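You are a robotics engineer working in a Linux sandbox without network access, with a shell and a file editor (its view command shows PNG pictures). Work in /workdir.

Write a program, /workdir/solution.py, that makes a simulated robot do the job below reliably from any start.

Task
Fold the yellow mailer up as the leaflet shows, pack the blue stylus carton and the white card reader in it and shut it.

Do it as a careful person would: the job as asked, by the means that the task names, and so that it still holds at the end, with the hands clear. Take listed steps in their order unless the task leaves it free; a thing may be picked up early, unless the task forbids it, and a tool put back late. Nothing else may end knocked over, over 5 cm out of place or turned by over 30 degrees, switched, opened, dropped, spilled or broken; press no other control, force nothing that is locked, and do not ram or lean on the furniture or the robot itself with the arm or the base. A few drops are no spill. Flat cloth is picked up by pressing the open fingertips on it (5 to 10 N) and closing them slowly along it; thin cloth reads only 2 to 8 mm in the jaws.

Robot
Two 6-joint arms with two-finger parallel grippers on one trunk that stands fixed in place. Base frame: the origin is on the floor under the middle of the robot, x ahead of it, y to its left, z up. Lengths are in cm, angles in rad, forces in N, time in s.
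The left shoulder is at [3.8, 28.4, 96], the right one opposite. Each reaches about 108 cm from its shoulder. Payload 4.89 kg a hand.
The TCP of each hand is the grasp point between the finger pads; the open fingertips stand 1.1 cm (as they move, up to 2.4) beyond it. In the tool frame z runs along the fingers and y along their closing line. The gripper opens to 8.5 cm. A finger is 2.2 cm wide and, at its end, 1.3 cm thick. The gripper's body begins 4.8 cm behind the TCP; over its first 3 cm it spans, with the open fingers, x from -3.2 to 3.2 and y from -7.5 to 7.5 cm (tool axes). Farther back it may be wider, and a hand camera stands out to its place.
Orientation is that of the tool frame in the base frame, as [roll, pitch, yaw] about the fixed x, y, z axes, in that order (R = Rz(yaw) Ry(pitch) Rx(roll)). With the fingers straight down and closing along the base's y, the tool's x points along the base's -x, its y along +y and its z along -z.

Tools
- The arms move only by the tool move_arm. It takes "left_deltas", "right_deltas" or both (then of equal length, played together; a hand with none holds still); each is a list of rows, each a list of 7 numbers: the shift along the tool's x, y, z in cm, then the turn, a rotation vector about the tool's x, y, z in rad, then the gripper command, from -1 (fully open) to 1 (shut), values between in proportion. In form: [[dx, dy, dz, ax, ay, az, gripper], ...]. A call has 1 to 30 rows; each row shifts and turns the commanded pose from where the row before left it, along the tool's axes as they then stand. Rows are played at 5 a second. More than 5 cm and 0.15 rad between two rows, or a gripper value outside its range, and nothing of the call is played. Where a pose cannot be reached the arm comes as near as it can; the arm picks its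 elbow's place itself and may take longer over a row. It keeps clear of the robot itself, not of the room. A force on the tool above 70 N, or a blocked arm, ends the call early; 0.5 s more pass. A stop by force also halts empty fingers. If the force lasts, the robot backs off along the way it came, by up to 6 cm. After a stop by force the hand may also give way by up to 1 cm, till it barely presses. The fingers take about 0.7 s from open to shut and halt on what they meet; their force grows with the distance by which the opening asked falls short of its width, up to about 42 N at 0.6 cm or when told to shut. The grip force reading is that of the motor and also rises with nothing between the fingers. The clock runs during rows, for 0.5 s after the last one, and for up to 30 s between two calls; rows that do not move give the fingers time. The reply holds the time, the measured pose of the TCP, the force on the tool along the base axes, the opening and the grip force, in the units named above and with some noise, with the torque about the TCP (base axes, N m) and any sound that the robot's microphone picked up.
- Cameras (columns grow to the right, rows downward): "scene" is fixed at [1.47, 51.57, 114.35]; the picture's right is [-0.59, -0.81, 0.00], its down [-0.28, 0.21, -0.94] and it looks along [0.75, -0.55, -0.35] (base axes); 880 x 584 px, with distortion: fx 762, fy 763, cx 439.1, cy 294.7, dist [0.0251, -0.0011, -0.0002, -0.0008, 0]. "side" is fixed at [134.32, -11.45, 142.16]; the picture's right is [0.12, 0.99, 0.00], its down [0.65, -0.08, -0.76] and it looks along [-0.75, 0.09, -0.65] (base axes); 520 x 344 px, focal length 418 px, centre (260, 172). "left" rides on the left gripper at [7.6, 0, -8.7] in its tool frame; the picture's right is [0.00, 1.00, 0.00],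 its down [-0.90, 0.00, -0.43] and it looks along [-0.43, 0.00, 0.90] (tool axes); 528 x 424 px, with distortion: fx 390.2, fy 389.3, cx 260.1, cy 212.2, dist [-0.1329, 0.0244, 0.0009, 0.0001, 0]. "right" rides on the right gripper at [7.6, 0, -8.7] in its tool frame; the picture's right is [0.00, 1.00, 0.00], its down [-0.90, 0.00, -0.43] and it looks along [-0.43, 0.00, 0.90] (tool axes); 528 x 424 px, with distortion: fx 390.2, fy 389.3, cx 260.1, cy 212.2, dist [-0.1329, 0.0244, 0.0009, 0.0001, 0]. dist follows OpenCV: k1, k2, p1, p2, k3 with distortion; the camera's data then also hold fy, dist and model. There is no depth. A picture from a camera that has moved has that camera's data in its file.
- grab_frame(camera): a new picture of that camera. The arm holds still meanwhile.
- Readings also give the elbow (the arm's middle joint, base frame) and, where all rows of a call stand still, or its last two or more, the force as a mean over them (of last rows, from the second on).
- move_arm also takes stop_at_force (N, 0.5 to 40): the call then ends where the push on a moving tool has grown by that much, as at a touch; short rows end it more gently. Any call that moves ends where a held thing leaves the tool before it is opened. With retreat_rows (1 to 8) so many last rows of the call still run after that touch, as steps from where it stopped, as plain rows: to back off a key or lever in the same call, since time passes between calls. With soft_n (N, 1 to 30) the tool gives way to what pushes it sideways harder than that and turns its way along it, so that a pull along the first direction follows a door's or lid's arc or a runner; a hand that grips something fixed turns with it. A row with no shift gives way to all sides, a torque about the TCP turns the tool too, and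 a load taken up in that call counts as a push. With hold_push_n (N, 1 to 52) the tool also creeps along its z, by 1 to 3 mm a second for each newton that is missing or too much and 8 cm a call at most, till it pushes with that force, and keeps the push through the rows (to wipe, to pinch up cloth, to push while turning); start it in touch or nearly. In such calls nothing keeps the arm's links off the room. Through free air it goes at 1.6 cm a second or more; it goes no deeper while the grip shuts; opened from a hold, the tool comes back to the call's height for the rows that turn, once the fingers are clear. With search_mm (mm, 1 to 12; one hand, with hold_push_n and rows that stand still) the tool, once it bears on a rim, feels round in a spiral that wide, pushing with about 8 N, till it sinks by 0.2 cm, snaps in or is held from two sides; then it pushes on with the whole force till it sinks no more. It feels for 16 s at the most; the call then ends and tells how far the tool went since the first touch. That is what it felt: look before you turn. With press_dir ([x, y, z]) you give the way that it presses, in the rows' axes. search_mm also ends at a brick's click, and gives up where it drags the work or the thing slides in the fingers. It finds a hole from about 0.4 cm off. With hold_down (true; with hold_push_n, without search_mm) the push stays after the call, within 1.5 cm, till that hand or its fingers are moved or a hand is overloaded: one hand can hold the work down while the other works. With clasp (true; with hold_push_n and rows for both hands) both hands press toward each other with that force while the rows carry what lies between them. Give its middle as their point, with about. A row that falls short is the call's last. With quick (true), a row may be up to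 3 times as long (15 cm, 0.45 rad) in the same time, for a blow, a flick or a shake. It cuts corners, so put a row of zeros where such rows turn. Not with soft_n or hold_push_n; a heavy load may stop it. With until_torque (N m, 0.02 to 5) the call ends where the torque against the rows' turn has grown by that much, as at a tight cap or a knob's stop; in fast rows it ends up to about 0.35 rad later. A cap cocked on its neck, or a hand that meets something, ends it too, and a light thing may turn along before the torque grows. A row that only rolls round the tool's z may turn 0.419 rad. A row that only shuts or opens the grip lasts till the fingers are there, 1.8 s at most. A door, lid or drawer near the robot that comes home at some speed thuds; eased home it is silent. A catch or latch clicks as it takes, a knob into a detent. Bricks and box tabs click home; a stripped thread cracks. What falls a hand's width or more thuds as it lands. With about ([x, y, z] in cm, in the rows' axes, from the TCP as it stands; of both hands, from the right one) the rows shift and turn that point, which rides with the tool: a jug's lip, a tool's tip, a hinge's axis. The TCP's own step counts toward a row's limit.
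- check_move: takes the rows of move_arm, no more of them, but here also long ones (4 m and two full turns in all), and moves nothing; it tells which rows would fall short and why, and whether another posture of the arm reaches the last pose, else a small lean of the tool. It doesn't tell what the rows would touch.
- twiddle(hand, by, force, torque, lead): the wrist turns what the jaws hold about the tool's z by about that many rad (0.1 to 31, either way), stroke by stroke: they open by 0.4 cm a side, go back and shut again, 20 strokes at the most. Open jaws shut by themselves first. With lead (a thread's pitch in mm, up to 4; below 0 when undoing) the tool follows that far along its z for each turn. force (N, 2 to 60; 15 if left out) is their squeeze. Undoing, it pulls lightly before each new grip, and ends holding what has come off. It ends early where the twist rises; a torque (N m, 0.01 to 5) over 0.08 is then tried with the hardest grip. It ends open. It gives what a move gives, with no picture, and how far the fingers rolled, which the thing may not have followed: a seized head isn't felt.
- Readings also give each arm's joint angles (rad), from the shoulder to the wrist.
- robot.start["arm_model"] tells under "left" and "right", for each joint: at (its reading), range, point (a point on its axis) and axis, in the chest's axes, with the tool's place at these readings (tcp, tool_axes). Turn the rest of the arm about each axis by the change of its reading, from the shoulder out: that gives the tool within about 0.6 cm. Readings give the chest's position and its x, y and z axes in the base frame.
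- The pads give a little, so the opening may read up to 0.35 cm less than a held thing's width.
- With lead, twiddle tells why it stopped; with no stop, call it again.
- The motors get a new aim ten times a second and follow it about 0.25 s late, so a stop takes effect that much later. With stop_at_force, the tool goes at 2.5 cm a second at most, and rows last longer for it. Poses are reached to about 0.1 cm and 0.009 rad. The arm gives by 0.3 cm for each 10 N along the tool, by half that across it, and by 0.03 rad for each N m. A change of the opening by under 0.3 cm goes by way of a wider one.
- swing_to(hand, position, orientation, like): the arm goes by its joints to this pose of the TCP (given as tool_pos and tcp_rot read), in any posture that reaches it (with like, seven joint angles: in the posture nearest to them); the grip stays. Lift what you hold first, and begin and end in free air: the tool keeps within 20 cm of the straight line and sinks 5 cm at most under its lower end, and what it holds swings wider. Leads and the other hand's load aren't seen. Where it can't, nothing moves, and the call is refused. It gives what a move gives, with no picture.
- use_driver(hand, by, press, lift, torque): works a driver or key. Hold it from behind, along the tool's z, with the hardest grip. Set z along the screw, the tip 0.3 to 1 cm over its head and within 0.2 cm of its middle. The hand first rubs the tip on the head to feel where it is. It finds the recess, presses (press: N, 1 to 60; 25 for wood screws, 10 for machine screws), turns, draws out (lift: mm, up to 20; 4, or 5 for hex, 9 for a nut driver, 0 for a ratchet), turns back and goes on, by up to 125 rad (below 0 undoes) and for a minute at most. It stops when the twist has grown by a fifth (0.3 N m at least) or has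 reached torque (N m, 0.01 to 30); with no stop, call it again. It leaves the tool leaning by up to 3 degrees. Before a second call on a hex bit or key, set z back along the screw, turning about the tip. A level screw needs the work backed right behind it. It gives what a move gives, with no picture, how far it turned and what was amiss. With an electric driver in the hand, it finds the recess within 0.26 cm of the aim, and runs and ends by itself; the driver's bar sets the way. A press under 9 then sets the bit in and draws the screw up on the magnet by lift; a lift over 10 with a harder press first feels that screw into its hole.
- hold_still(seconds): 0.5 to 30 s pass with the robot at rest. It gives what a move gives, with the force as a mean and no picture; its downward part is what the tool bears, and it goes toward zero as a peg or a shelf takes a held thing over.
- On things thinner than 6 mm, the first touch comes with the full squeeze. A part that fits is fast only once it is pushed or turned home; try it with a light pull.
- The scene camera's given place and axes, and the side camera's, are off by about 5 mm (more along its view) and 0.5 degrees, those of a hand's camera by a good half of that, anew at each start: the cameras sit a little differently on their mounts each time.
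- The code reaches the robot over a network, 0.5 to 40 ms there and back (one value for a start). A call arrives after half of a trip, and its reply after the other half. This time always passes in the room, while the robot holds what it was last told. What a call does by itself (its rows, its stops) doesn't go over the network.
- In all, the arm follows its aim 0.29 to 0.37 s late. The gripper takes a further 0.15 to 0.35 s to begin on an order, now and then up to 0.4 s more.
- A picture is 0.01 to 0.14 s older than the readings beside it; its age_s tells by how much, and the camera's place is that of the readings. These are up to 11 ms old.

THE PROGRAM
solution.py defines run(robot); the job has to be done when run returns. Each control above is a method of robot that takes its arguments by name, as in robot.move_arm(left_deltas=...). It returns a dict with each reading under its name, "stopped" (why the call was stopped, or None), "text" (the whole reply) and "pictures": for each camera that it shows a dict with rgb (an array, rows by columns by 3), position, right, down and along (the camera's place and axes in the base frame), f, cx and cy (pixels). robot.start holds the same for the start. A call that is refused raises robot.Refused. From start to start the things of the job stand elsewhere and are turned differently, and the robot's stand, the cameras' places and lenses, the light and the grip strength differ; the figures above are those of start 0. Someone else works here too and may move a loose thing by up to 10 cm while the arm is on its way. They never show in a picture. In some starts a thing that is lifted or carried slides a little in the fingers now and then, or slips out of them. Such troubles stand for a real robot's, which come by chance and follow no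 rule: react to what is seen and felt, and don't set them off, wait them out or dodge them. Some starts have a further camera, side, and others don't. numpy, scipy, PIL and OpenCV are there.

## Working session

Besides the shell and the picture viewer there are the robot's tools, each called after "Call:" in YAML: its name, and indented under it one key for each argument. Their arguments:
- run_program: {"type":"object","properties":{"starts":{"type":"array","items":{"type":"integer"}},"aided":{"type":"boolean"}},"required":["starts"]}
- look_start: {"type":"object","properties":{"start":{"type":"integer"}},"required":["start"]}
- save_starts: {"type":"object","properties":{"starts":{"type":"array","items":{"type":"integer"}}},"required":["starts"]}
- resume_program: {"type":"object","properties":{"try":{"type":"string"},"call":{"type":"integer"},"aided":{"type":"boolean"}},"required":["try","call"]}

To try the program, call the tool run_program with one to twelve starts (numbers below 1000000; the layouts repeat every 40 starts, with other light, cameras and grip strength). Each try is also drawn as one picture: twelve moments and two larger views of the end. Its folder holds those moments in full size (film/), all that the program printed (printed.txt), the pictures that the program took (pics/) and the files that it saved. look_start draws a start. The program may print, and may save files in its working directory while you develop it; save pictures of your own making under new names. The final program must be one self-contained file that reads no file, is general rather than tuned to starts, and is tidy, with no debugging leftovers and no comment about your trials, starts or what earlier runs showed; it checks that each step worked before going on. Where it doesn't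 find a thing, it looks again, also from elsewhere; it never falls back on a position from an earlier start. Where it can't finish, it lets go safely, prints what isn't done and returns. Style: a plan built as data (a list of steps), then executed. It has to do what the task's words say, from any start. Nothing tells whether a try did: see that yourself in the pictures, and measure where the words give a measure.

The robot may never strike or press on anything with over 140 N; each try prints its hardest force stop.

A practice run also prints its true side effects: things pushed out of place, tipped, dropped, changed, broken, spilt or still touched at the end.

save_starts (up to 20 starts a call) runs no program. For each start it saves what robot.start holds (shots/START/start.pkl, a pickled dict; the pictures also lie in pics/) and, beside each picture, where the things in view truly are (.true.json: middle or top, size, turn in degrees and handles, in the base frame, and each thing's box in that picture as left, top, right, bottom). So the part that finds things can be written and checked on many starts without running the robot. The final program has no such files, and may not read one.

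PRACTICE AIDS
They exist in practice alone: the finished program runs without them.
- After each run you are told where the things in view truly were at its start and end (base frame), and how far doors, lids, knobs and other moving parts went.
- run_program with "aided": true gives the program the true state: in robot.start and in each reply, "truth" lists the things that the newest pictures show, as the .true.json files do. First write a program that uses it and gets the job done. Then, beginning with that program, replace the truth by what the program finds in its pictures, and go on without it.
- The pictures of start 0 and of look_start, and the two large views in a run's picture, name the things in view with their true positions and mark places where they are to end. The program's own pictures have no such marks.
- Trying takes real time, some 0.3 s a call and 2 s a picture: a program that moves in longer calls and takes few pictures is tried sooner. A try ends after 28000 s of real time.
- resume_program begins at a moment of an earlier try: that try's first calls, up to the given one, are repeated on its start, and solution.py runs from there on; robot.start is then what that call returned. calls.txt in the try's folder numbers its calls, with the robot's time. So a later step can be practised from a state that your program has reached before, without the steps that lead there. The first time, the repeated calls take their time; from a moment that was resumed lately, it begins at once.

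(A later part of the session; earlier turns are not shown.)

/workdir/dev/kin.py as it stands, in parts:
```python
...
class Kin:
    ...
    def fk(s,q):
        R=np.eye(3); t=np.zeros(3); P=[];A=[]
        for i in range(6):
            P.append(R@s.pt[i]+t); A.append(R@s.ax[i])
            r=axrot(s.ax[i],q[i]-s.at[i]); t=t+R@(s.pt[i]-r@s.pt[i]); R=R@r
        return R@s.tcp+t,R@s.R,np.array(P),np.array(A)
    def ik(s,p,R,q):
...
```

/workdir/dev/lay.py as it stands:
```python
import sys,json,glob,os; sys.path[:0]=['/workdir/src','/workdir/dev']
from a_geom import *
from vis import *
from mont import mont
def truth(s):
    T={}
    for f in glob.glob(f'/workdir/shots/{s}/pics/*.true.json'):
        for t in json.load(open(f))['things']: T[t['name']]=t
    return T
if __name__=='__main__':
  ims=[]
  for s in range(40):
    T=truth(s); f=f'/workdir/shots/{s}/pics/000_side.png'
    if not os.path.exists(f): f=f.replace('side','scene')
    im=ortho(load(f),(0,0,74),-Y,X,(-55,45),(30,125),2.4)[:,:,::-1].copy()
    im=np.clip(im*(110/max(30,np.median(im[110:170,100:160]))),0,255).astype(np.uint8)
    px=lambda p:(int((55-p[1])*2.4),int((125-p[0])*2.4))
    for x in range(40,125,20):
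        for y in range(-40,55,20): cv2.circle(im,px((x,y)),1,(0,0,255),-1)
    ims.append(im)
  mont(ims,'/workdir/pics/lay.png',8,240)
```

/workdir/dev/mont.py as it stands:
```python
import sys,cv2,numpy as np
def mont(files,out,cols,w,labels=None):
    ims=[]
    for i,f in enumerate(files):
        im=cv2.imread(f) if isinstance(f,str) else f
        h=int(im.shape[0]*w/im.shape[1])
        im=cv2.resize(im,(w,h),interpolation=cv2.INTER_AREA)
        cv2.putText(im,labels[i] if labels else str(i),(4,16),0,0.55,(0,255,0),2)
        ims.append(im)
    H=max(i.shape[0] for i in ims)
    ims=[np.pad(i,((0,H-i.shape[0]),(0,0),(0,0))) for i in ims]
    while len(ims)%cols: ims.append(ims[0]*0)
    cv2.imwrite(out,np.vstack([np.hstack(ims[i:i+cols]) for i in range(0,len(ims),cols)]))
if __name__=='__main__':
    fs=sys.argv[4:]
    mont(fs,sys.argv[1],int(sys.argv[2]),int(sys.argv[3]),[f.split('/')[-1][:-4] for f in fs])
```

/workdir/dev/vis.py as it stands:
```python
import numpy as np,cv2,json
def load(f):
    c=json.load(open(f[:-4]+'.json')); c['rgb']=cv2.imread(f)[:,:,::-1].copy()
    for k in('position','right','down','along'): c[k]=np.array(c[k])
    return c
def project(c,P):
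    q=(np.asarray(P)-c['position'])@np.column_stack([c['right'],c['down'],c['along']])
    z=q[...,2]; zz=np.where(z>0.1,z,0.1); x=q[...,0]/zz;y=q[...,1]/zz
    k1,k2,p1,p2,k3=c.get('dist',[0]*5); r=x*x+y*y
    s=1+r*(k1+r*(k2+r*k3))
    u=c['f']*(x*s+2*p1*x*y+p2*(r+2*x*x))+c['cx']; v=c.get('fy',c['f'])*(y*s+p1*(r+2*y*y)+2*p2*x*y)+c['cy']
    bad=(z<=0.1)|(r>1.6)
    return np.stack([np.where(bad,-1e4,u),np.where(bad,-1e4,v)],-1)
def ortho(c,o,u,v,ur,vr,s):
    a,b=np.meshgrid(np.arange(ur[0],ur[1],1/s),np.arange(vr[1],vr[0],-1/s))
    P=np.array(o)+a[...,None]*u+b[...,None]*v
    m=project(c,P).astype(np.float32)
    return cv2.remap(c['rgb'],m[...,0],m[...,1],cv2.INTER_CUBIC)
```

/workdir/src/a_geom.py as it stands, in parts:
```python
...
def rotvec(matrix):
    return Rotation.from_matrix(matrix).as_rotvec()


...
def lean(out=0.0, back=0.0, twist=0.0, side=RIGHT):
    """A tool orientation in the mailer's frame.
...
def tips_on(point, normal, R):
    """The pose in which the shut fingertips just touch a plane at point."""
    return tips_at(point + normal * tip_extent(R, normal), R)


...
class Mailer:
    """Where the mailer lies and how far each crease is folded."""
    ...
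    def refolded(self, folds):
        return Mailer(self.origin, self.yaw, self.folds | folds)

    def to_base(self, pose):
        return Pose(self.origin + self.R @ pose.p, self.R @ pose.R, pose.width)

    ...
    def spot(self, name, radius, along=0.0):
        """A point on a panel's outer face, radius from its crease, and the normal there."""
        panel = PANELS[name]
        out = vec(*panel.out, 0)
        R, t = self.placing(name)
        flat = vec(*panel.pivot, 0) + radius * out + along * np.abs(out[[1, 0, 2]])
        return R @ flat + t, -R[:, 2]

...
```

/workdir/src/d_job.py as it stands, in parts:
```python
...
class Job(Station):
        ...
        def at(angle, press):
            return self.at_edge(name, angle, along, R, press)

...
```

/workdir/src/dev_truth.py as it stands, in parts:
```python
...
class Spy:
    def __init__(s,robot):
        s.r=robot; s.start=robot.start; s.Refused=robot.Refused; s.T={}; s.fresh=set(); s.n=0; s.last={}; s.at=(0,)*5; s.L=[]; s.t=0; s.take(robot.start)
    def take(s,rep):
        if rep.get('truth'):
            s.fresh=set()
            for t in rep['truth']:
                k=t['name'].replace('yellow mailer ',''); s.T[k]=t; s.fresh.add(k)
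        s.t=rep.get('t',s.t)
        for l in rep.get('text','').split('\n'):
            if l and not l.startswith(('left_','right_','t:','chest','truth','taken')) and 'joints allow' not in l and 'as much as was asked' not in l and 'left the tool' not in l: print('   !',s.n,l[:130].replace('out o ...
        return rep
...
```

Call:
run_program:
  starts: [3,7,34,38]
  aided: true

```text
start 3: the program crashed; ended at 4 s after 4 calls; force stops 0; side effects: none; picture: runs/035_start3/film.png
truly, at the start (base frame, cm): yellow mailer middle [67.2, 19.0, 74.1], turned -148.0 degrees; blue stylus carton middle [94.3, 2.3, 74.8], turned -19.0 degrees; yellow mailer inside top [67.4, 18.6, 74.3], turned -148.0 degrees; white card reader middle [89.8, -6.5, 74.8], turned 111.0 degrees; yellow mailer front wall middle [62.9, 25.8, 74.1], turned to 0.0 degrees (shut 90.0, open 0.0); yellow mailer right front ear middle [53.9, 20.1, 74.1], turned to -0.0 degrees (shut 90.0, open 0.0); yellow mailer left front ear middle [72.1, 31.3, 74.1], turned to -0.0 degrees (shut 90.0, open 0.0); magnifying glass middle [66.5, -56.6, 82.9], turned -131.0 degrees; yellow mailer right outer wall middle [57.2, 12.8, 74.1], turned to -0.0 degrees (shut 90.0, open 0.0); lid middle [54.4, -87.0, 90.8], turned -140.0 degrees; yellow mailer right wall top middle [54.4, 11.1, 74.1], turned to -0.0 degrees (shut 90.0, open 0.0); yellow mailer right inner wall middle [51.7, 9.4, 74.1], turned to -0.0 degrees (shut 90.0, open 0.0); yellow mailer left outer wall middle [77.2, 25.1, 74.1], turned to -0.0 degrees (shut 90.0, open 0.0); yellow mailer left wall top middle [79.9, 26.8, 74.1], turned to -0.0 degrees (shut 90.0, open 0.0); biscuit tin middle [54.4, -87.0, 86.2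], turned -140.0 degrees; yellow mailer right back ear middle [62.2, 6.6, 74.1], turned to 0.0 degrees (shut 90.0, open 0.0)
truly, at the end (base frame, cm): yellow mailer middle [67.2, 19.0, 74.1], turned -148.0 degrees; blue stylus carton middle [94.3, 2.3, 74.8], turned -19.0 degrees; yellow mailer inside top [67.4, 18.6, 74.3], turned -148.0 degrees; white card reader middle [89.8, -6.5, 74.8], turned 111.0 degrees; yellow mailer right front ear middle [53.9, 20.1, 74.1], turned to -0.0 degrees (shut 90.0, open 0.0); yellow mailer front wall middle [62.9, 25.8, 74.1], turned to 0.0 degrees (shut 90.0, open 0.0)
truly, parts that move: yellow mailer front wall turns from 90 (shut) to 0 (open) degrees: 0 at the start, 0 to 0 on the way, 0 at the end; yellow mailer right front ear turns from 90 (shut) to 0 (open) degrees: -0 at the start, -0 to -0 on the way, -0 at the end; yellow mailer left front ear turns from 90 (shut) to 0 (open) degrees: -0 at the start, -0 to -0 on the way, -0 at the end; yellow mailer right outer wall turns from 90 (shut) to 0 (open) degrees: -0 at the start, -0 to -0 on the way, -0 at the end; yellow mailer right wall top turns from 90 (shut) to 0 (open) degrees: -0 at the start, -0 to -0 on the way, -0 at the end; yellow mailer right inner wall turns from 90 (shut) to 0 (open) degrees: -0 at the start, -0 to -0 on the way, -0 at the end; yellow mailer left outer wall turns from 90 (shut) to 0 (open) degrees: -0 at the start, -0 to -0 on the way, -0 at the end; yellow mailer left wall top turns from 90 (shut) to 0 (open) degrees: -0 at the start, -0 to -0 on the way, -0 at the end
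Traceback (most recent call last):
  File "solution.py", line 1140, in run
    def run(robot): _run(Spy(robot))
                    ~~~~^^^^^^^^^^^^
  File "solution.py", line 1094, in run
    job.survey()
    ~~~~~~~~~~^^
  File "solution.py", line 485, in survey
    seen = self.eyes.survey([self.eyes.view(side) for side in NAME])
  File "solution.py", line 365, in survey
    s.fresh(); s.spy.log('survey',views); m=s.spy.mailer()
                                            ~~~~~~~~~~~~^^
  File "solution.py", line 1130, in mailer
    def mailer(s,old=None): return true_mailer(s.T,old)
                                   ~~~~~~~~~~~^^^^^^^^^
  File "solution.py", line 1111, in true_mailer
    m=Mailer([*t['centre'][:2],74.0],t['yaw'],(old.folds if old else {})|{v:T[k]['now'] for k,v in TN.items() if k in T})
                                                                            ~~~~^^^^^^^
KeyError: 'now'

start 7: the program ran to its end; ended at 847 s after 379 calls; force stops 0; side effects: none; picture: runs/035_start7/film.png
truly, at the start (base frame, cm): yellow mailer middle [64.1, -1.9, 74.1], turned -51.0 degrees; blue stylus carton middle [100.8, -3.8, 74.8], turned -48.0 degrees; yellow mailer inside top [64.4, -1.6, 74.3], turned -51.0 degrees; white card reader middle [89.0, -19.4, 74.8], turned 102.0 degrees; yellow mailer left lid wing middle [70.2, 15.8, 74.1], turned to 0.0 degrees (shut 90.0, open 0.0); yellow mailer left back ear middle [63.4, 11.4, 74.1], turned to 0.0 degrees (shut 90.0, open 0.0); yellow mailer lid middle [76.4, 8.2, 74.1], turned to -0.0 degrees (shut 90.0, open 0.0); yellow mailer left inner wall middle [52.6, 12.1, 74.1], turned to -0.0 degrees (shut 90.0, open 0.0); yellow mailer left wall top middle [54.6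, 9.7, 74.1], turned to -0.0 degrees (shut 90.0, open 0.0); yellow mailer tuck flap middle [82.2, 13.0, 74.1], turned to -0.0 degrees (shut 90.0, open 0.0); yellow mailer left outer wall middle [56.6, 7.2, 74.1], turned to -0.0 degrees (shut 90.0, open 0.0); yellow mailer back wall middle [70.3, 3.2, 74.1], turned to -0.0 degrees (shut 90.0, open 0.0); leaflet middle [95.9, 25.7, 87.3], turned -53.0 degrees; yellow mailer right front ear middle [64.8, -15.2, 74.1], turned to -0.0 degrees (shut 90.0, open 0.0); yellow mailer right inner wall middle [75.6, -15.9, 74.1], turned to -0.0 degrees (shut 90.0, open 0.0); yellow mailer right wall top middle [73.6, -13.5, 74.1], turned to -0.0 degrees (shut 90.0, open 0.0)
truly, at the end (base frame, cm): yellow mailer middle [56.7, 11.5, 74.1], turned -100.0 degrees; blue stylus carton middle [54.8, 12.0, 75.1], turned 77.0 degrees; yellow mailer inside top [57.1, 11.4, 74.3], turned -100.0 degrees; white card reader middle [59.2, 11.1, 75.1], turned 79.0 degrees; yellow mailer right wall top middle [55.3, 3.1, 80.0], turned to 79.2 degrees (shut 90.0, open 0.0); yellow mailer left wall top middle [58.1, 19.9, 80.0], turned to 78.1 degrees (shut 90.0, open 0.0); yellow mailer right front ear middle [52.0, 3.7, 77.2], turned to 89.8 degrees (shut 90.0, open 0.0); yellow mailer right lid wing middle [55.5, 3.9, 77.6], turned to 89.0 degrees (shut 90.0, open 0.0); yellow mailer right outer wall middle [55.2, 2.8, 77.1], turned to 89.6 degrees (shut 90.0, open 0.0); yellow mailer right inner wall middle [55.4, 3.5, 77.3], turned to 99.9 degrees (shut 90.0, open 0.0); yellow mailer left front ear middle [54.9, 20.4, 77.2], turned to 89.8 degrees (shut 90.0, open 0.0); yellow mailer lid middle [56.7, 11.5, 79.7], turned to 91.2 degrees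 (shut 90.0, open 0.0); yellow mailer right back ear middle [58.1, 2.6, 76.9], turned to 89.5 degrees (shut 90.0, open 0.0); yellow mailer left lid wing middle [58.1, 19.1, 77.6], turned to 89.0 degrees (shut 90.0, open 0.0); yellow mailer left inner wall middle [58.1, 19.5, 77.3], turned to 101.1 degrees (shut 90.0, open 0.0); yellow mailer left outer wall middle [58.2, 20.2, 77.1], turned to 89.6 degrees (shut 90.0, open 0.0)
truly, parts that move: yellow mailer left lid wing turns from 90 (shut) to 0 (open) degrees: 0 at the start, 0 to 141.4 on the way, 89 at the end; yellow mailer left back ear turns from 90 (shut) to 0 (open) degrees: 0 at the start, -23.4 to 158.3 on the way, 89.5 at the end; yellow mailer lid turns from 90 (shut) to 0 (open) degrees: -0 at the start, -2 to 91.3 on the way, 91.2 at the end; yellow mailer left inner wall turns from 90 (shut) to 0 (open) degrees: -0 at the start, -0.1 to 137.7 on the way, 101.1 at the end; yellow mailer left wall top turns from 90 (shut) to 0 (open) degrees: -0 at the start, -0.1 to 83 on the way, 78.1 at the end; yellow mailer tuck flap turns from 90 (shut) to 0 (open) degrees: -0 at the start, -3 to 128.7 on the way, 88.2 at the end; yellow mailer left outer wall turns from 90 (shut) to 0 (open) degrees: -0 at the start, -0 to 90.5 on the way, 89.6 at the end; yellow mailer back wall turns from 90 (shut) to 0 (open) degrees: -0 at the start, -0.1 to 147.9 on the way, 91.3 at the end
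3 wingR=87
   ! 332 hardest press of base, trunk or arm so far: 53 N
   ! 333 hardest press of base, trunk or arm so far: 53 N
   ! 334 hardest press of base, trunk or arm so far: 53 N
   ! 335 hardest press of base, trunk or arm so far: 53 N
   ! 337 hardest press of base, trunk or arm so far: 53 N
   ! 338 hardest press of base, trunk or arm so far: 53 N
   ! 339 hardest press of base, trunk or arm so far: 53 N
   ! 340 hardest press of base, trunk or arm so far: 53 N
   ! 341 hardest press of base, trunk or arm so far: 53 N
   ! 342 hardest press of base, trunk or arm so far: 53 N
   ! 343 hardest press of base, trunk or arm so far: 53 N
   ! 344 hardest press of base, trunk or arm so far: 53 N
   ! 345 hardest press of base, trunk or arm so far: 53 N
#347 t778  front=88 back=91 lid=45 wingL=88 @ 57.0 11.6 74.1 -97.0 0
   ! 348 hardest press of base, trunk or arm so far: 53 N
   ! 349 hardest press of base, trunk or arm so far: 53 N
   ! 350 hardest press of base, trunk or arm so far: 53 N
   ! 351 hardest press of base, trunk or arm so far: 53 N
   ! 353 hardest press of base, trunk or arm so far: 53 N
   ! 354 hardest press of base, trunk or arm so far: 53 N
   ! 355 hardest press of base, trunk or arm so far: 53 N
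   ! 356 hardest press of base, trunk or arm so far: 53 N
   ! 357 hardest press of base, trunk or arm so far: 53 N
   ! 358 hardest press of base, trunk or arm so far: 53 N
   ! 359 hardest press of base, trunk or arm so far: 53 N
   ! 360 hardest press of base, trunk or arm so far: 53 N
   ! 361 hardest press of base, trunk or arm so far: 53 N
#363 t813  front=82 topL=78 innerL=101 topR=79 innerR=100 @ 56.6 11.5 74.1 -100.0 0
   ! 364 hardest press of base, trunk or arm so far: 53 N
   ! 365 hardest press of base, trunk or arm so far: 53 N
   ! 366 hardest press of base, trunk or arm so far: 53 N
   ! 367 hardest press of base, trunk or arm so far: 53 N
   ! 369 hardest press of base, trunk or arm so far: 53 N
   ! 370 hardest press of base, trunk or arm so far: 53 N
   ! 371 hardest press of base, trunk or arm so far: 53 N
   ! 372 hardest press of base, trunk or arm so far: 53 N
   ! 373 hardest press of base, trunk or arm so far: 53 N
   ! 374 hardest press of base, trunk or arm so far: 53 N
   ! 375 hardest press of base, trunk or arm so far: 53 N
   ! 376 hardest press of base, trunk or arm so far: 53 N
   ! 377 hardest press of base, trunk or arm so far: 53 N
#379 t847  lid=91 tuck=88 wingR=89
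The mailer is folded, packed and shut.

start 34: the program ran to its end; ended at 758 s after 337 calls; force stops 0; side effects: none; picture: runs/035_start34/film.png
truly, at the start (base frame, cm): yellow mailer middle [67.2, 7.2, 74.1], turned 90.0 degrees; blue stylus carton middle [94.5, -10.9, 74.8], turned 10.0 degrees; yellow mailer inside top [66.8, 7.2, 74.3], turned 90.0 degrees; white card reader middle [82.6, -6.6, 74.8], turned 28.0 degrees; yellow mailer right lid wing middle [51.2, 17.0, 74.1], turned to 0.0 degrees (shut 90.0, open 0.0); yellow mailer right back ear middle [59.3, 17.9, 74.1], turned to 0.0 degrees (shut 90.0, open 0.0); yellow mailer lid middle [51.3, 7.2, 74.1], turned to -0.0 degrees (shut 90.0, open 0.0); yellow mailer left inner wall middle [67.2, -10.9, 74.1], turned to -0.0 degrees (shut 90.0, open 0.0); yellow mailer left lid wing middle [51.2, -2.6, 74.1], turned to -0.0 degrees (shut 90.0, open 0.0); yellow mailer back wall middle [59.1, 7.2, 74.1], turned to -0.0 degrees (shut 90.0, open 0.0); yellow mailer right outer wall middle [67.2, 19.0, 74.1], turned to -0.0 degrees (shut 90.0, open 0.0); yellow mailer right wall top middle [67.2, 22.2, 74.1], turned to -0.0 degrees (shut 90.0, open 0.0); yellow mailer left back ear middle [59.3, -3.5, 74.1], turned to 0.0 degrees (shut 90.0, open 0.0); yellow mailer tuck flap middle [43.7, 7.2, 74.1], turned to -0.0 degrees (shut 90.0, open 0.0); yellow mailer right inner wall middle [67.2, 25.3, 74.1], turned to -0.0 degrees (shut 90.0, open 0.0); yellow mailer left wall top middle [67.2, -7.8, 74.1], turned to -0.0 degrees (shut 90.0, open 0.0)
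truly, at the end (base frame, cm): yellow mailer middle [54.6, 13.0, 74.1], turned -93.0 degrees; blue stylus carton middle [52.8, 12.9, 75.1], turned 86.0 degrees; yellow mailer inside top [55.0, 13.0, 74.3], turned -93.0 degrees; white card reader middle [57.2, 12.7, 75.1], turned 87.0 degrees; yellow mailer right wall top middle [54.2, 4.5, 80.0], turned to 86.8 degrees (shut 90.0, open 0.0); yellow mailer left wall top middle [55.0, 21.5, 79.9], turned to 93.8 degrees (shut 90.0, open 0.0); yellow mailer right front ear middle [51.0, 4.6, 77.1], turned to 89.4 degrees (shut 90.0, open 0.0); yellow mailer left front ear middle [51.8, 21.6, 77.1], turned to 89.4 degrees (shut 90.0, open 0.0); yellow mailer right lid wing middle [54.3, 5.2, 77.6], turned to 88.9 degrees (shut 90.0, open 0.0); yellow mailer right outer wall middle [54.1, 4.1, 77.1], turned to 89.5 degrees (shut 90.0, open 0.0); yellow mailer right inner wall middle [54.2, 4.8, 77.2], turned to 92.4 degrees (shut 90.0, open 0.0); yellow mailer left lid wing middle [55.0, 20.7, 77.6], turned to 88.9 degrees (shut 90.0, open 0.0); yellow mailer left outer wall middle [55.0, 21.8, 77.1], turned to 89.5 degrees (shut 90.0, open 0.0); yellow mailer left inner wall middle [55.0, 21.1, 77.1], turned to 85.5 degrees (shut 90.0, open 0.0); yellow mailer lid middle [54.6, 13.0, 79.7], turned to 91.2 degrees (shut 90.0, open 0.0); yellow mailer right back ear middle [57.0, 4.3, 76.9], turned to 89.4 degrees (shut 90.0, open 0.0)
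truly, parts that move: yellow mailer right lid wing turns from 90 (shut) to 0 (open) degrees: 0 at the start, -0.1 to 146.8 on the way, 88.9 at the end; yellow mailer right back ear turns from 90 (shut) to 0 (open) degrees: 0 at the start, -22.3 to 147.9 on the way, 89.4 at the end; yellow mailer lid turns from 90 (shut) to 0 (open) degrees: -0 at the start, -1.3 to 91.3 on the way, 91.2 at the end; yellow mailer left inner wall turns from 90 (shut) to 0 (open) degrees: -0 at the start, -0 to 137.5 on the way, 85.5 at the end; yellow mailer left lid wing turns from 90 (shut) to 0 (open) degrees: -0 at the start, -0 to 139.1 on the way, 88.9 at the end; yellow mailer back wall turns from 90 (shut) to 0 (open) degrees: -0 at the start, -3.5 to 147.2 on the way, 91.3 at the end; yellow mailer right outer wall turns from 90 (shut) to 0 (open) degrees: -0 at the start, -6.6 to 90.5 on the way, 89.5 at the end; yellow mailer right wall top turns from 90 (shut) to 0 (open) degrees: -0 at the start, -1.1 to 86.9 on the way, 86.8 at the end
#11 t16   @ 65.9 12.9 74.2 90.0 0
#18 t34   @ 62.5 7.7 74.2 27.0 0
#25 t51  feL=-2 @ 59.1 6.3 74.2 -22.0 0
#32 t69  feL=0 @ 54.2 12.4 74.2 -86.0 0
#39 t82   @ 53.6 13.2 74.2 -89.0 0
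   table 73.98692412123285
#74 t144  front=30 @ 54.0 13.2 74.1 -88.0 0
#88 t176  front=86 feL=-32 feR=-32
#93 t185  front=84
#99 t204  tuck=35
#113 t241  front=79 back=57 tuck=15 outerR=-4 innerR=2 @ 54.1 13.4 74.6 -89.0 4
#130 t290  back=84 tuck=20 beL=-9 beR=-9 outerR=0 @ 53.9 13.3 74.1 -90.0 0
#150 t341  front=75 back=72 feR=82 beR=77
#155 t349  outerR=-2 @ 53.9 13.3 74.3 -90.0 2
#171 t391  back=70 feL=84 beL=85 outerR=-0 @ 54.0 13.2 74.2 -90.0 0
#176 t399  outerR=-2 @ 54.0 13.2 74.3 -90.0 2
#183 t420  front=87 back=85
#189 t435  innerL=24 @ 54.2 12.8 74.4 -90.0 2
   ! 197 heard: click
#205 t478  feL=89 beL=89 outerL=90 topL=79 innerL=100 outerR=-0 @ 54.2 12.9 74.2 -91.0 0
#216 t503  innerR=21
   ! 225 heard: click
#233 t550  feR=89 beR=89 outerR=90 topR=86 innerR=93 @ 54.5 12.9 74.1 -91.0 0
    stylus carton [ 94.5 -10.9  75.7] 10.0 own [23.1  40.41  1.7 ] -79.0
    stylus carton [ 89.4 -16.1  75.7] 10.0 own [28.39 35.4   1.7 ] -79.0
    in hand [ 0.19 -0.02  1.41]
    stylus carton [53.7 12.8 76. ] 89.0 own [ 0.11 -0.8   2.  ] 0.0
    stylus carton [52.8 12.8 76. ] 87.0 own [ 0.13 -1.7   2.  ] -2.0
    card reader [82.6 -6.6 75.6] 28.0 own [19.01 28.44  1.6 ] -61.0
    in hand [-0.43  0.04  1.03]
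    card reader [57.2 12.8 75.9] 89.0 own [0.05 2.7  1.9 ] 0.0
#303 t686  tuck=71 wingL=83
#321 t722  wingR=84
#337 t758  front=85 back=91 lid=91 tuck=88 topL=94 innerL=86 wingL=89 wingR=89 @ 54.6 13.0 74.1 -93.0 0
The mailer is folded, packed and shut.

start 38: the program ran to its end; ended at 241 s after 116 calls; force stops 0; side effects: none; picture: runs/035_start38/film.png
truly, at the start (base frame, cm): yellow mailer middle [67.5, 3.9, 74.1], turned -40.0 degrees; blue stylus carton middle [94.4, -10.2, 74.8], turned 48.0 degrees; yellow mailer inside top [67.7, 4.2, 74.3], turned -40.0 degrees; white card reader middle [92.1, 6.1, 74.8], turned -142.0 degrees; yellow mailer left inner wall middle [53.7, 15.7, 74.1], turned to -0.0 degrees (shut 90.0, open 0.0); yellow mailer left wall top middle [56.1, 13.7, 74.1], turned to -0.0 degrees (shut 90.0, open 0.0); yellow mailer left back ear middle [64.4, 16.9, 74.1], turned to 0.0 degrees (shut 90.0, open 0.0); yellow mailer left outer wall middle [58.5, 11.6, 74.1], turned to -0.0 degrees (shut 90.0, open 0.0); yellow mailer right front ear middle [70.5, -9.1, 74.1], turned to -0.0 degrees (shut 90.0, open 0.0); yellow mailer front wall middle [62.3, -2.2, 74.1], turned to 0.0 degrees (shut 90.0, open 0.0); yellow mailer left lid wing middle [70.4, 22.4, 74.1], turned to 0.0 degrees (shut 90.0, open 0.0); yellow mailer left front ear middle [54.2, 4.9, 74.1], turned to -0.0 degrees (shut 90.0, open 0.0); yellow mailer back wall middle [72.7, 10.1, 74.1], turned to -0.0 degrees (shut 90.0, open 0.0); yellow mailer right outer wall middle [76.4, -3.7, 74.1], turned to -0.0 degrees (shut 90.0, open 0.0); yellow mailer right wall top middle [78.9, -5.8, 74.1], turned to -0.0 degrees (shut 90.0, open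 0.0); yellow mailer lid middle [77.8, 16.1, 74.1], turned to -0.0 degrees (shut 90.0, open 0.0)
truly, at the end (base frame, cm): yellow mailer middle [60.4, 8.7, 74.1], turned -89.0 degrees; blue stylus carton middle [94.4, -10.2, 74.8], turned 48.0 degrees; yellow mailer inside top [60.8, 8.7, 74.3], turned -89.0 degrees; white card reader middle [81.7, -19.8, 74.8], turned -142.0 degrees; yellow mailer left front ear middle [53.7, 19.1, 76.7], turned to -29.7 degrees (shut 90.0, open 0.0); yellow mailer front wall middle [54.9, 8.7, 77.0], turned to 82.1 degrees (shut 90.0, open 0.0); yellow mailer right front ear middle [53.9, -1.8, 76.7], turned to -29.7 degrees (shut 90.0, open 0.0); yellow mailer left outer wall middle [60.3, 20.5, 74.2], turned to 0.5 degrees (shut 90.0, open 0.0); yellow mailer left wall top middle [60.2, 23.7, 74.2], turned to 0.3 degrees (shut 90.0, open 0.0); yellow mailer left inner wall middle [60.2, 26.9, 74.2], turned to -0.0 degrees (shut 90.0, open 0.0); yellow mailer left lid wing middle [71.4, 18.7, 83.2], turned to 0.1 degrees (shut 90.0, open 0.0); yellow mailer right lid wing middle [71.6, -0.9, 83.2], turned to 0.1 degrees (shut 90.0, open 0.0); yellow mailer left back ear middle [67.0, 19.6, 76.4], turned to -0.2 degrees (shut 90.0, open 0.0); yellow mailer right wall top middle [60.6, -6.2, 74.2], turned to -0.3 degrees (shut 90.0, open 0.0); yellow mailer right outer wall middle [60.6, -3.0, 74.2], turned to 0.0 degrees (shut 90.0, open 0.0); yellow mailer right inner wall middle [60.7, -9.4, 74.1], turned to 0.2 degrees (shut 90.0, open 0.0)
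truly, parts that move: yellow mailer left inner wall turns from 90 (shut) to 0 (open) degrees: -0 at the start, -0 to -0 on the way, -0 at the end; yellow mailer left wall top turns from 90 (shut) to 0 (open) degrees: -0 at the start, -0 to 0.3 on the way, 0.3 at the end; yellow mailer left back ear turns from 90 (shut) to 0 (open) degrees: 0 at the start, -0.2 to 0.2 on the way, -0.2 at the end; yellow mailer left outer wall turns from 90 (shut) to 0 (open) degrees: -0 at the start, -0 to 0.5 on the way, 0.5 at the end; yellow mailer right front ear turns from 90 (shut) to 0 (open) degrees: -0 at the start, -63.9 to 0.2 on the way, -29.7 at the end; yellow mailer front wall turns from 90 (shut) to 0 (open) degrees: 0 at the start, -0.1 to 156.9 on the way, 82.1 at the end; yellow mailer left lid wing turns from 90 (shut) to 0 (open) degrees: 0 at the start, 0 to 0.3 on the way, 0.1 at the end; yellow mailer left front ear turns from 90 (shut) to 0 (open) degrees: -0 at the start, -63.9 to 0.1 on the way, -29.7 at the end
#11 t16   @ 61.9 4.6 74.2 -41.0 0
#18 t31   @ 60.9 8.6 74.2 -86.0 0
    card reader [92.1  6.1 75.6] -142.0 own [ 4.67 30.95  1.6 ] -56.0
    card reader [ 81.7 -19.8  75.6] -142.0 own [29.78 18.77  1.6 ] -56.0
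#37 t66   @ 60.1 9.0 74.2 -89.0 0
   table 73.97692412123286
#72 t127  front=32 @ 60.5 9.0 74.1 -89.0 0
raise the front wall: a hand fell 2 cm short of its goal
#87 t162  front=86 feL=-30 feR=-30
#92 t171  front=82
#98 t190  tuck=33
#112 t227  back=58 tuck=16 outerR=-2 innerR=2 @ 60.5 9.0 74.3 -89.0 2
   ! 113 left hand OOR: row 14 (row 14: joint 3 at its end (1 is at the shoulder); short by 0.9 
raise the back wall: a hand fell 12 cm short of its goal
   ! 114 left hand OOR: row 5 (row 5: joint 3 at its end (1 is at the shoulder); short by 1.2 cm
Stopped: a hand fell 9 cm short of its goal. Not done: raise the back wall; turn the right ears in; turn the left ears in; roll the left wall over its ears; roll the right wall over its ears; pack the stylus carton; pack the card reader; fold the tuck flap and the left wing; fold the right wing; shut the lid.
```

```bash
cd /workdir && sed -i "s/                k=t\['name'\].replace('yellow mailer ',''); s.T/                if not t['name'].startswith(('yellow mailer','blue stylus','white card','leaflet')): continue\n                k=t['name'].replace('yellow mailer ',''); s.T/; s/and 'left the tool' not in l: print('   !',s.n,l\[:130\].replace('out of reach, approached as far as the arm can','OOR'))/and 'left the tool' not in l and l!=s.said: s.said=l if 'so far' in l else s.said; print('   !',s.n,l.replace('out of reach, approached as far as the arm can','OOR')[:170])/; s/s.t=0; s.take/s.t=0; s.said=''; s.take/" src/dev_truth.py; grep -v "hardest press" runs/035_start7/printed.txt | cut -c1-160; grep -m1 "hardest" runs/035_start7/printed.txt; ls runs/035_start38; sed -n '78,86p;112,116p' runs/035_start38/calls.txt
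```

```text
#11 t19   @ 56.3 8.6 74.2 -50.0 0
#18 t33   @ 55.0 12.1 74.2 -88.0 0
   table 73.97692412123286
#53 t95  front=5 @ 55.5 12.1 74.1 -87.0 0
raise the front wall: the flap did not come up
#68 t124  front=33 @ 56.0 12.1 74.1 -87.0 0
#82 t156  front=86 feL=-30 feR=-30
#93 t184  tuck=32
#107 t221  front=84 back=59 tuck=15
#124 t269  back=84 beL=-10 beR=-10
#144 t320  front=78 back=73 feR=81 beR=78
   ! 156 the left forearm leant on something, up to 53 N
turn the left ears in: a hand fell 2 cm short of its goal
#165 t373  front=74 back=70 feL=82 beL=83
#177 t402  front=87 back=85
#183 t417  innerL=27
   ! 193 heard: click
roll the left wall over its ears: a hand fell 2 cm short of its goal
#201 t466  front=84 back=83 feL=89 beL=89 outerL=90 topL=83 innerL=96
#212 t492  innerR=26
   ! 221 heard: click
#229 t540  feR=89 beR=89 outerR=89 topR=88 innerR=91 @ 56.5 12.0 74.1 -86.0 0
    stylus carton [100.8  -3.8  75.7] -48.0 own [18.85 43.09  1.7 ] 38.0
    stylus carton [99.6 -4.6 75.7] -47.0 own [19.57 41.84  1.7 ] 39.0
    stylus carton [99.6 -4.6 75.7] -47.0 own [19.57 41.84  1.7 ] 39.0
pack the stylus carton: the stylus carton is out of reach
    stylus carton [99.6 -4.6 75.7] -47.0 own [19.57 41.84  1.7 ] 39.0
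    stylus carton [86.1 -4.7 75.7] -48.0 own [18.72 28.36  1.7 ] 38.0
    in hand [-0.12  0.02  1.49]
    stylus carton [55.8 12.  76. ] 93.0 own [-0.05 -0.7   2.  ] -1.0
    stylus carton [54.7 12.  76. ] 92.0 own [-0.13 -1.8   2.  ] -2.0
    card reader [ 89.  -19.4  75.6] 102.0 own [33.59 30.23  1.6 ] 8.0
    in hand [-0.43  0.03  0.78]
    card reader [59.1 12.2 75.9] 94.0 own [-0.02  2.61  1.9 ] 0.0
#313 t703  tuck=66 wingL=85
#331 t740  back=86 topR=86 innerR=93 wingR=87
#347 t778  front=88 back=91 lid=45 wingL=88 @ 57.0 11.6 74.1 -97.0 0
#363 t813  front=82 topL=78 innerL=101 topR=79 innerR=100 @ 56.6 11.5 74.1 -100.0 0
#379 t847  lid=91 tuck=88 wingR=89
The mailer is folded, packed and shut.
   ! 156 hardest press of base, trunk or arm so far: 53 N
calls.txt
film
film.png
log.pkl
pics
printed.txt
solution.py
78 143.0 s move_arm
79 145.6 s move_arm
80 148.2 s move_arm
81 151.4 s move_arm
82 154.4 s move_arm
83 156.1 s move_arm
84 158.7 s move_arm
85 161.7 s move_arm
86 161.7 s grab_frame
112 226.7 s grab_frame
113 231.0 s move_arm
114 234.1 s move_arm
115 237.3 s move_arm
116 240.8 s move_arm
```

View /workdir/runs/035_start38/film.png

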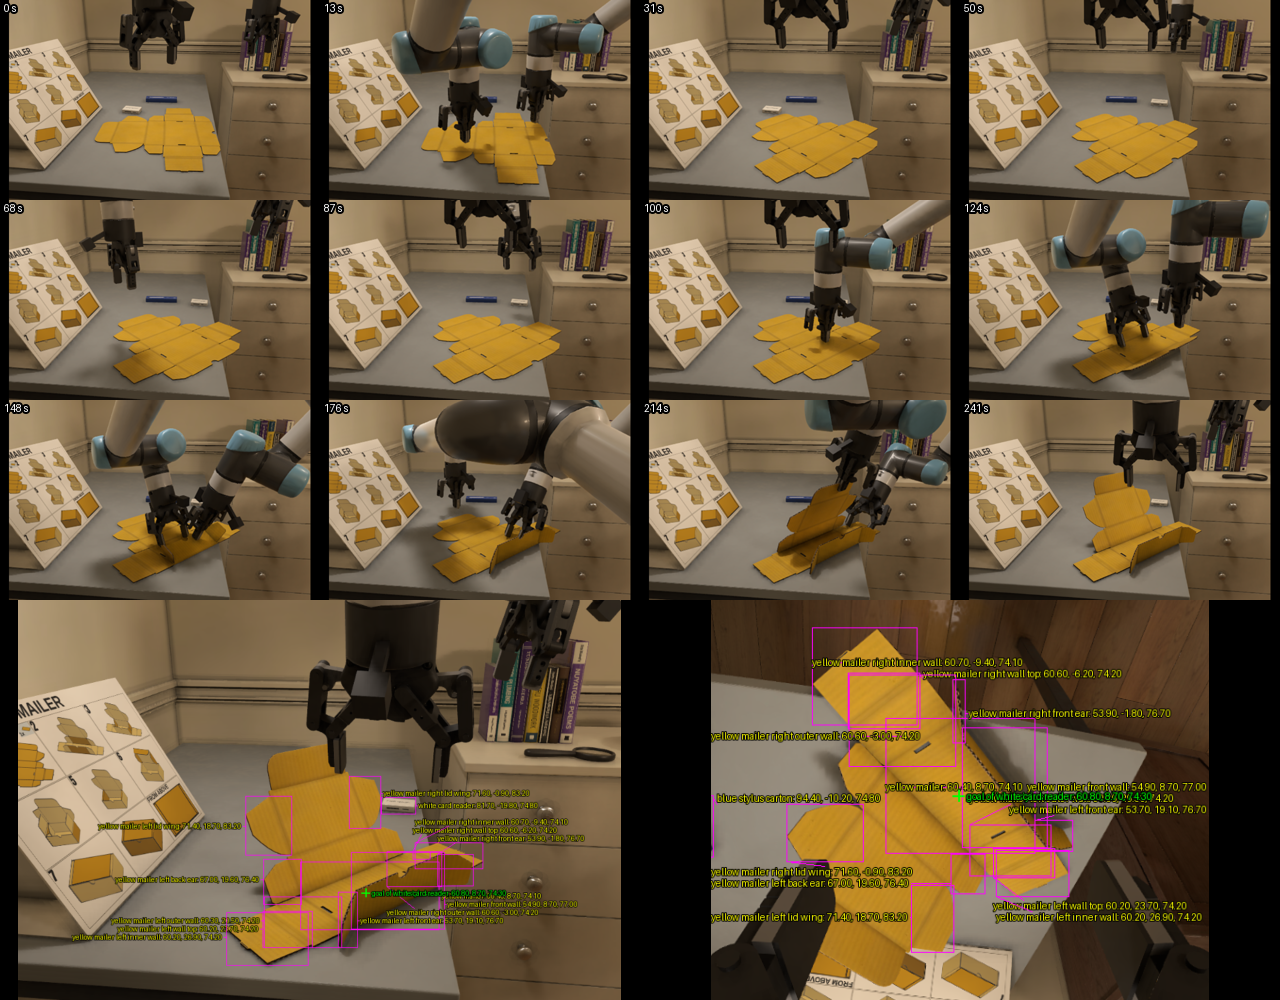

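```bash
cd /workdir && cat > /tmp/a.py <<'E'
import sys,pickle; sys.path[:0]=['/workdir/src','/workdir/dev']
from lay import *
np.set_printoptions(precision=1,suppress=True,linewidth=170)
import collections
c=collections.Counter()
for s in range(40):
    T=truth(s); c.update(k for k in T if not k.startswith('yellow'))
    if 'leaflet' in T: t=T['leaflet']; print(s,t['centre'],t['size'],t['yaw'],t['tilt'],t['foot_top_z'],end=' | ' if s%2==0 else '\n')
print(c)
st=pickle.load(open('shots/7/start.pkl','rb')); am=st['arm_model']['left']
for k in am: print(k,np.array(am[k]).round(2).tolist())
E
python3 /tmp/a.py; sed -n '150,158p' runs/035_start7/calls.txt; ls runs/035_start7/film
```

```text
6 [96.3, 36.0, 87.3] [42.0, 19.3, 26.5] -45.0 0 [74.0, 100.5] | 7 [95.9, 25.7, 87.3] [42.0, 19.3, 26.5] -53.0 0 [74.0, 100.5]
14 [101.9, 29.3, 87.3] [42.0, 19.3, 26.5] -44.0 0 [74.0, 100.5] | 22 [97.5, 35.1, 87.3] [42.0, 19.3, 26.5] -41.0 0 [74.0, 100.5] | 26 [98.5, 34.7, 87.3] [42.0, 19.3, 26.5] -45.0 0 [74.0, 100.5] | 28 [94.8, 26.8, 87.3] [42.0, 19.3, 26.5] -38.0 0 [74.0, 100.5] | 39 [94.6, 30.0, 87.3] [42.0, 19.3, 26.5] -45.0 0 [74.0, 100.5]
Counter({'blue stylus carton': 40, 'white card reader': 40, 'magnifying glass': 16, 'leaflet': 7, 'lid': 3, 'biscuit tin': 3, 'paperback': 3, 'book': 2})
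at [0.1, 0.35, 0.0, 1.49, 1.84, 1.57, 0.1]
range [[-2.97, 2.97], [-1.66, 1.95], [0.0, 0.0], [0.03, 2.86], [-1.15, 4.76], [-2.97, 2.97], [-3.05, 3.05]]
point [[6.0, 42.0, 0.0], [4.61, 28.27, 0.0], [4.61, 28.27, 0.0], [20.46, 39.84, 39.91], [58.06, 36.04, 29.52], [56.79, 23.4, 29.52], [66.74, 22.4, 19.52]]
axis [[0.0, 0.0, -1.0], [0.1, 0.99, 0.0], [0.0, 0.0, 0.0], [0.1, 0.99, 0.0], [-0.1, -0.99, 0.0], [0.99, -0.1, 0.0], [-0.0, -0.0, 1.0]]
150 332.1 s move_arm
151 339.0 s move_arm
152 340.2 s move_arm
153 342.9 s move_arm
154 344.5 s move_arm
155 348.3 s move_arm
156 356.0 s move_arm
157 358.9 s move_arm
158 361.9 s move_arm
00_0s.png
01_33s.png
02_57s.png
03_97s.png
04_145s.png
05_209s.png
06_264s.png
07_368s.png
08_507s.png
09_664s.png
10_738s.png
11_847s.pngTraceback (most recent call last):
  File "/tmp/a.py", line 11, in <module>
    for k in am: print(k,np.array(am[k]).round(2).tolist())
                         ~~~~~~~~~~~~~~~~~~~~~^^^
numpy._core._exceptions._UFuncOutputCastingError: Cannot cast ufunc 'multiply' output from dtype('float64') to dtype('bool') with casting rule 'same_kind'
```

```bash
cd /workdir && cat > /tmp/a.py <<'E'
import sys,pickle; sys.path[:0]=['/workdir/src','/workdir/dev']
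from clear import *
m=Mailer((56,12.1,74),-87,{'back':73,'front':78,('back ear',-1):-10}); side=-1
def pushing(angle):
    R = lean(np.interp(angle, (50, 110), (45, 25)), np.interp(angle, (-50, 0, 30, 70), (20, 8, -5, -22)),np.interp(angle, (10, 90), (80, 0)), side)
    name=('back ear',side)
    return m.to_base(tips_on(*m.refolded({name:angle}).spot(name,3.4,np.interp(angle,(20,85),(1.9,2.8))),R))
k=KIN[side]; q=k.at.copy()
for a in(-30,0,30,50,70,110,160):
    P=pushing(a)
    p0,R0=k.fk(q)[:2]; w=rotvec(P.R@R0.T)
    for f in(.25,.5,.75,1): q,ok=k.ik(p0+(P.p-p0)*f,Rotation.from_rotvec(w*f).as_matrix()@R0,q)
    print(a,ok,q,k.fk(q)[2][2:].round(0).tolist())
E
python3 /tmp/a.py; python3 dev/mont.py pics/m0.png 2 700 shots/7/pics/000_scene.png runs/035_start7/film/07_368s.png
```

```text
-30 True [-0.21  0.73  1.72  1.98  0.86 -1.73] [[34.0, 47.0, 128.0], [58.0, 52.0, 97.0], [61.0, 40.0, 97.0], [68.0, 35.0, 86.0]]
0 True [-0.25  0.65  1.89  2.18  0.84 -1.73] [[31.0, 48.0, 130.0], [53.0, 53.0, 98.0], [56.0, 41.0, 98.0], [64.0, 36.0, 87.0]]
30 True [-0.29  0.58  2.12  2.58  0.79 -1.33] [[28.0, 48.0, 132.0], [44.0, 53.0, 96.0], [48.0, 40.0, 96.0], [59.0, 36.0, 88.0]]
50 True [-0.29  0.57  2.26  2.88  0.75 -0.92] [[28.0, 48.0, 132.0], [40.0, 51.0, 95.0], [43.0, 39.0, 95.0], [55.0, 35.0, 88.0]]
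70 True [-0.24  0.57  2.36  3.24  0.85 -0.42] [[28.0, 47.0, 132.0], [36.0, 49.0, 93.0], [39.0, 36.0, 93.0], [52.0, 33.0, 89.0]]
110 True [-0.06  0.49  2.34  3.24  1.14  0.09] [[26.0, 42.0, 133.0], [38.0, 43.0, 96.0], [39.0, 30.0, 96.0], [52.0, 27.0, 92.0]]
160 True [0.   0.53 2.28 3.24 1.17 0.15] [[28.0, 41.0, 133.0], [40.0, 41.0, 95.0], [40.0, 28.0, 95.0], [53.0, 24.0, 91.0]]
```

View /workdir/pics/m0.png

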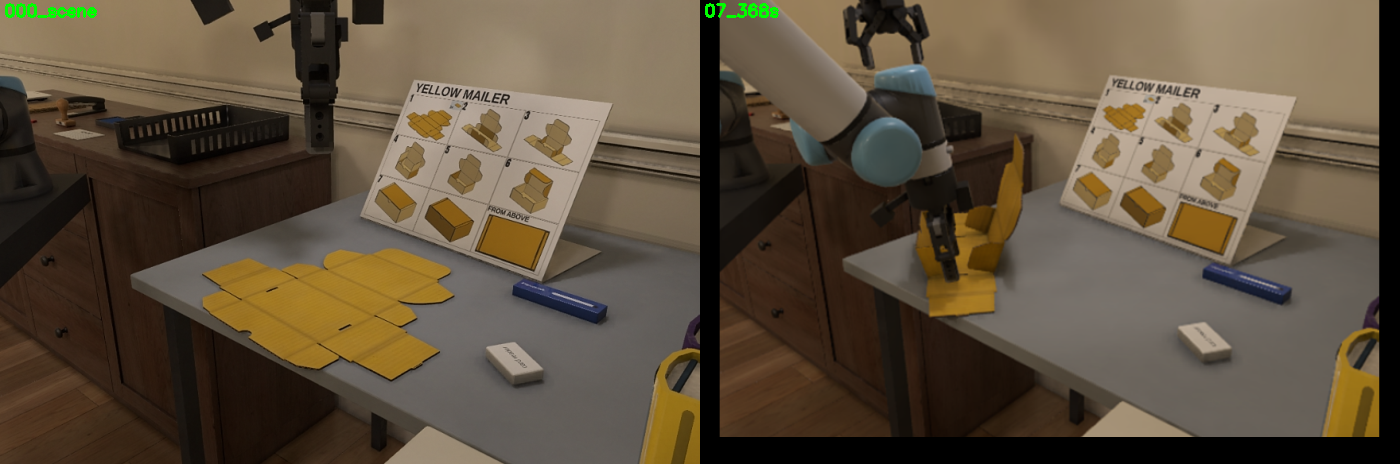

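```bash
cd /workdir && cat > /tmp/a.py <<'E'
import sys,pickle; sys.path[:0]=['/workdir/src','/workdir/dev']
from lay import *
np.set_printoptions(precision=1,suppress=True,linewidth=170)
fs=[]
for s in range(40):
    c=load(f'shots/{s}/pics/000_scene.png')
    if c['position'][1]<0: print(s,c['position'],end='; '); fs.append(s)
ims=[]
for s in (7,28,29,39):
    c=load(f'shots/{s}/pics/000_scene.png'); im=np.clip(c['rgb'][:,:,::-1]*1.6,0,255).astype(np.uint8).copy()
    ims.append(im)
mont(ims,'pics/m0.png',2,880,list(map(str,(7,28,29,39))))
E
python3 /tmp/a.py
```

```text
1 [ 50.4 -72.  106.6]; 5 [ 73.2 -78.8 110.6]; 7 [ 64.6 -81.3 115.8]; 8 [ 81.1 -74.  118.5]; 15 [ 83.2 -71.2 123.5]; 17 [ -3.3  -9.7 125.3]; 23 [ 67.9 -79.3 123.9]; 24 [ 56.3 -84.3 107.2]; 29 [ 78.2 -77.  125.7]; 32 [  0.4  -0.7 125.3]; 35 [ 71.1 -72.5 123.7]; 
```

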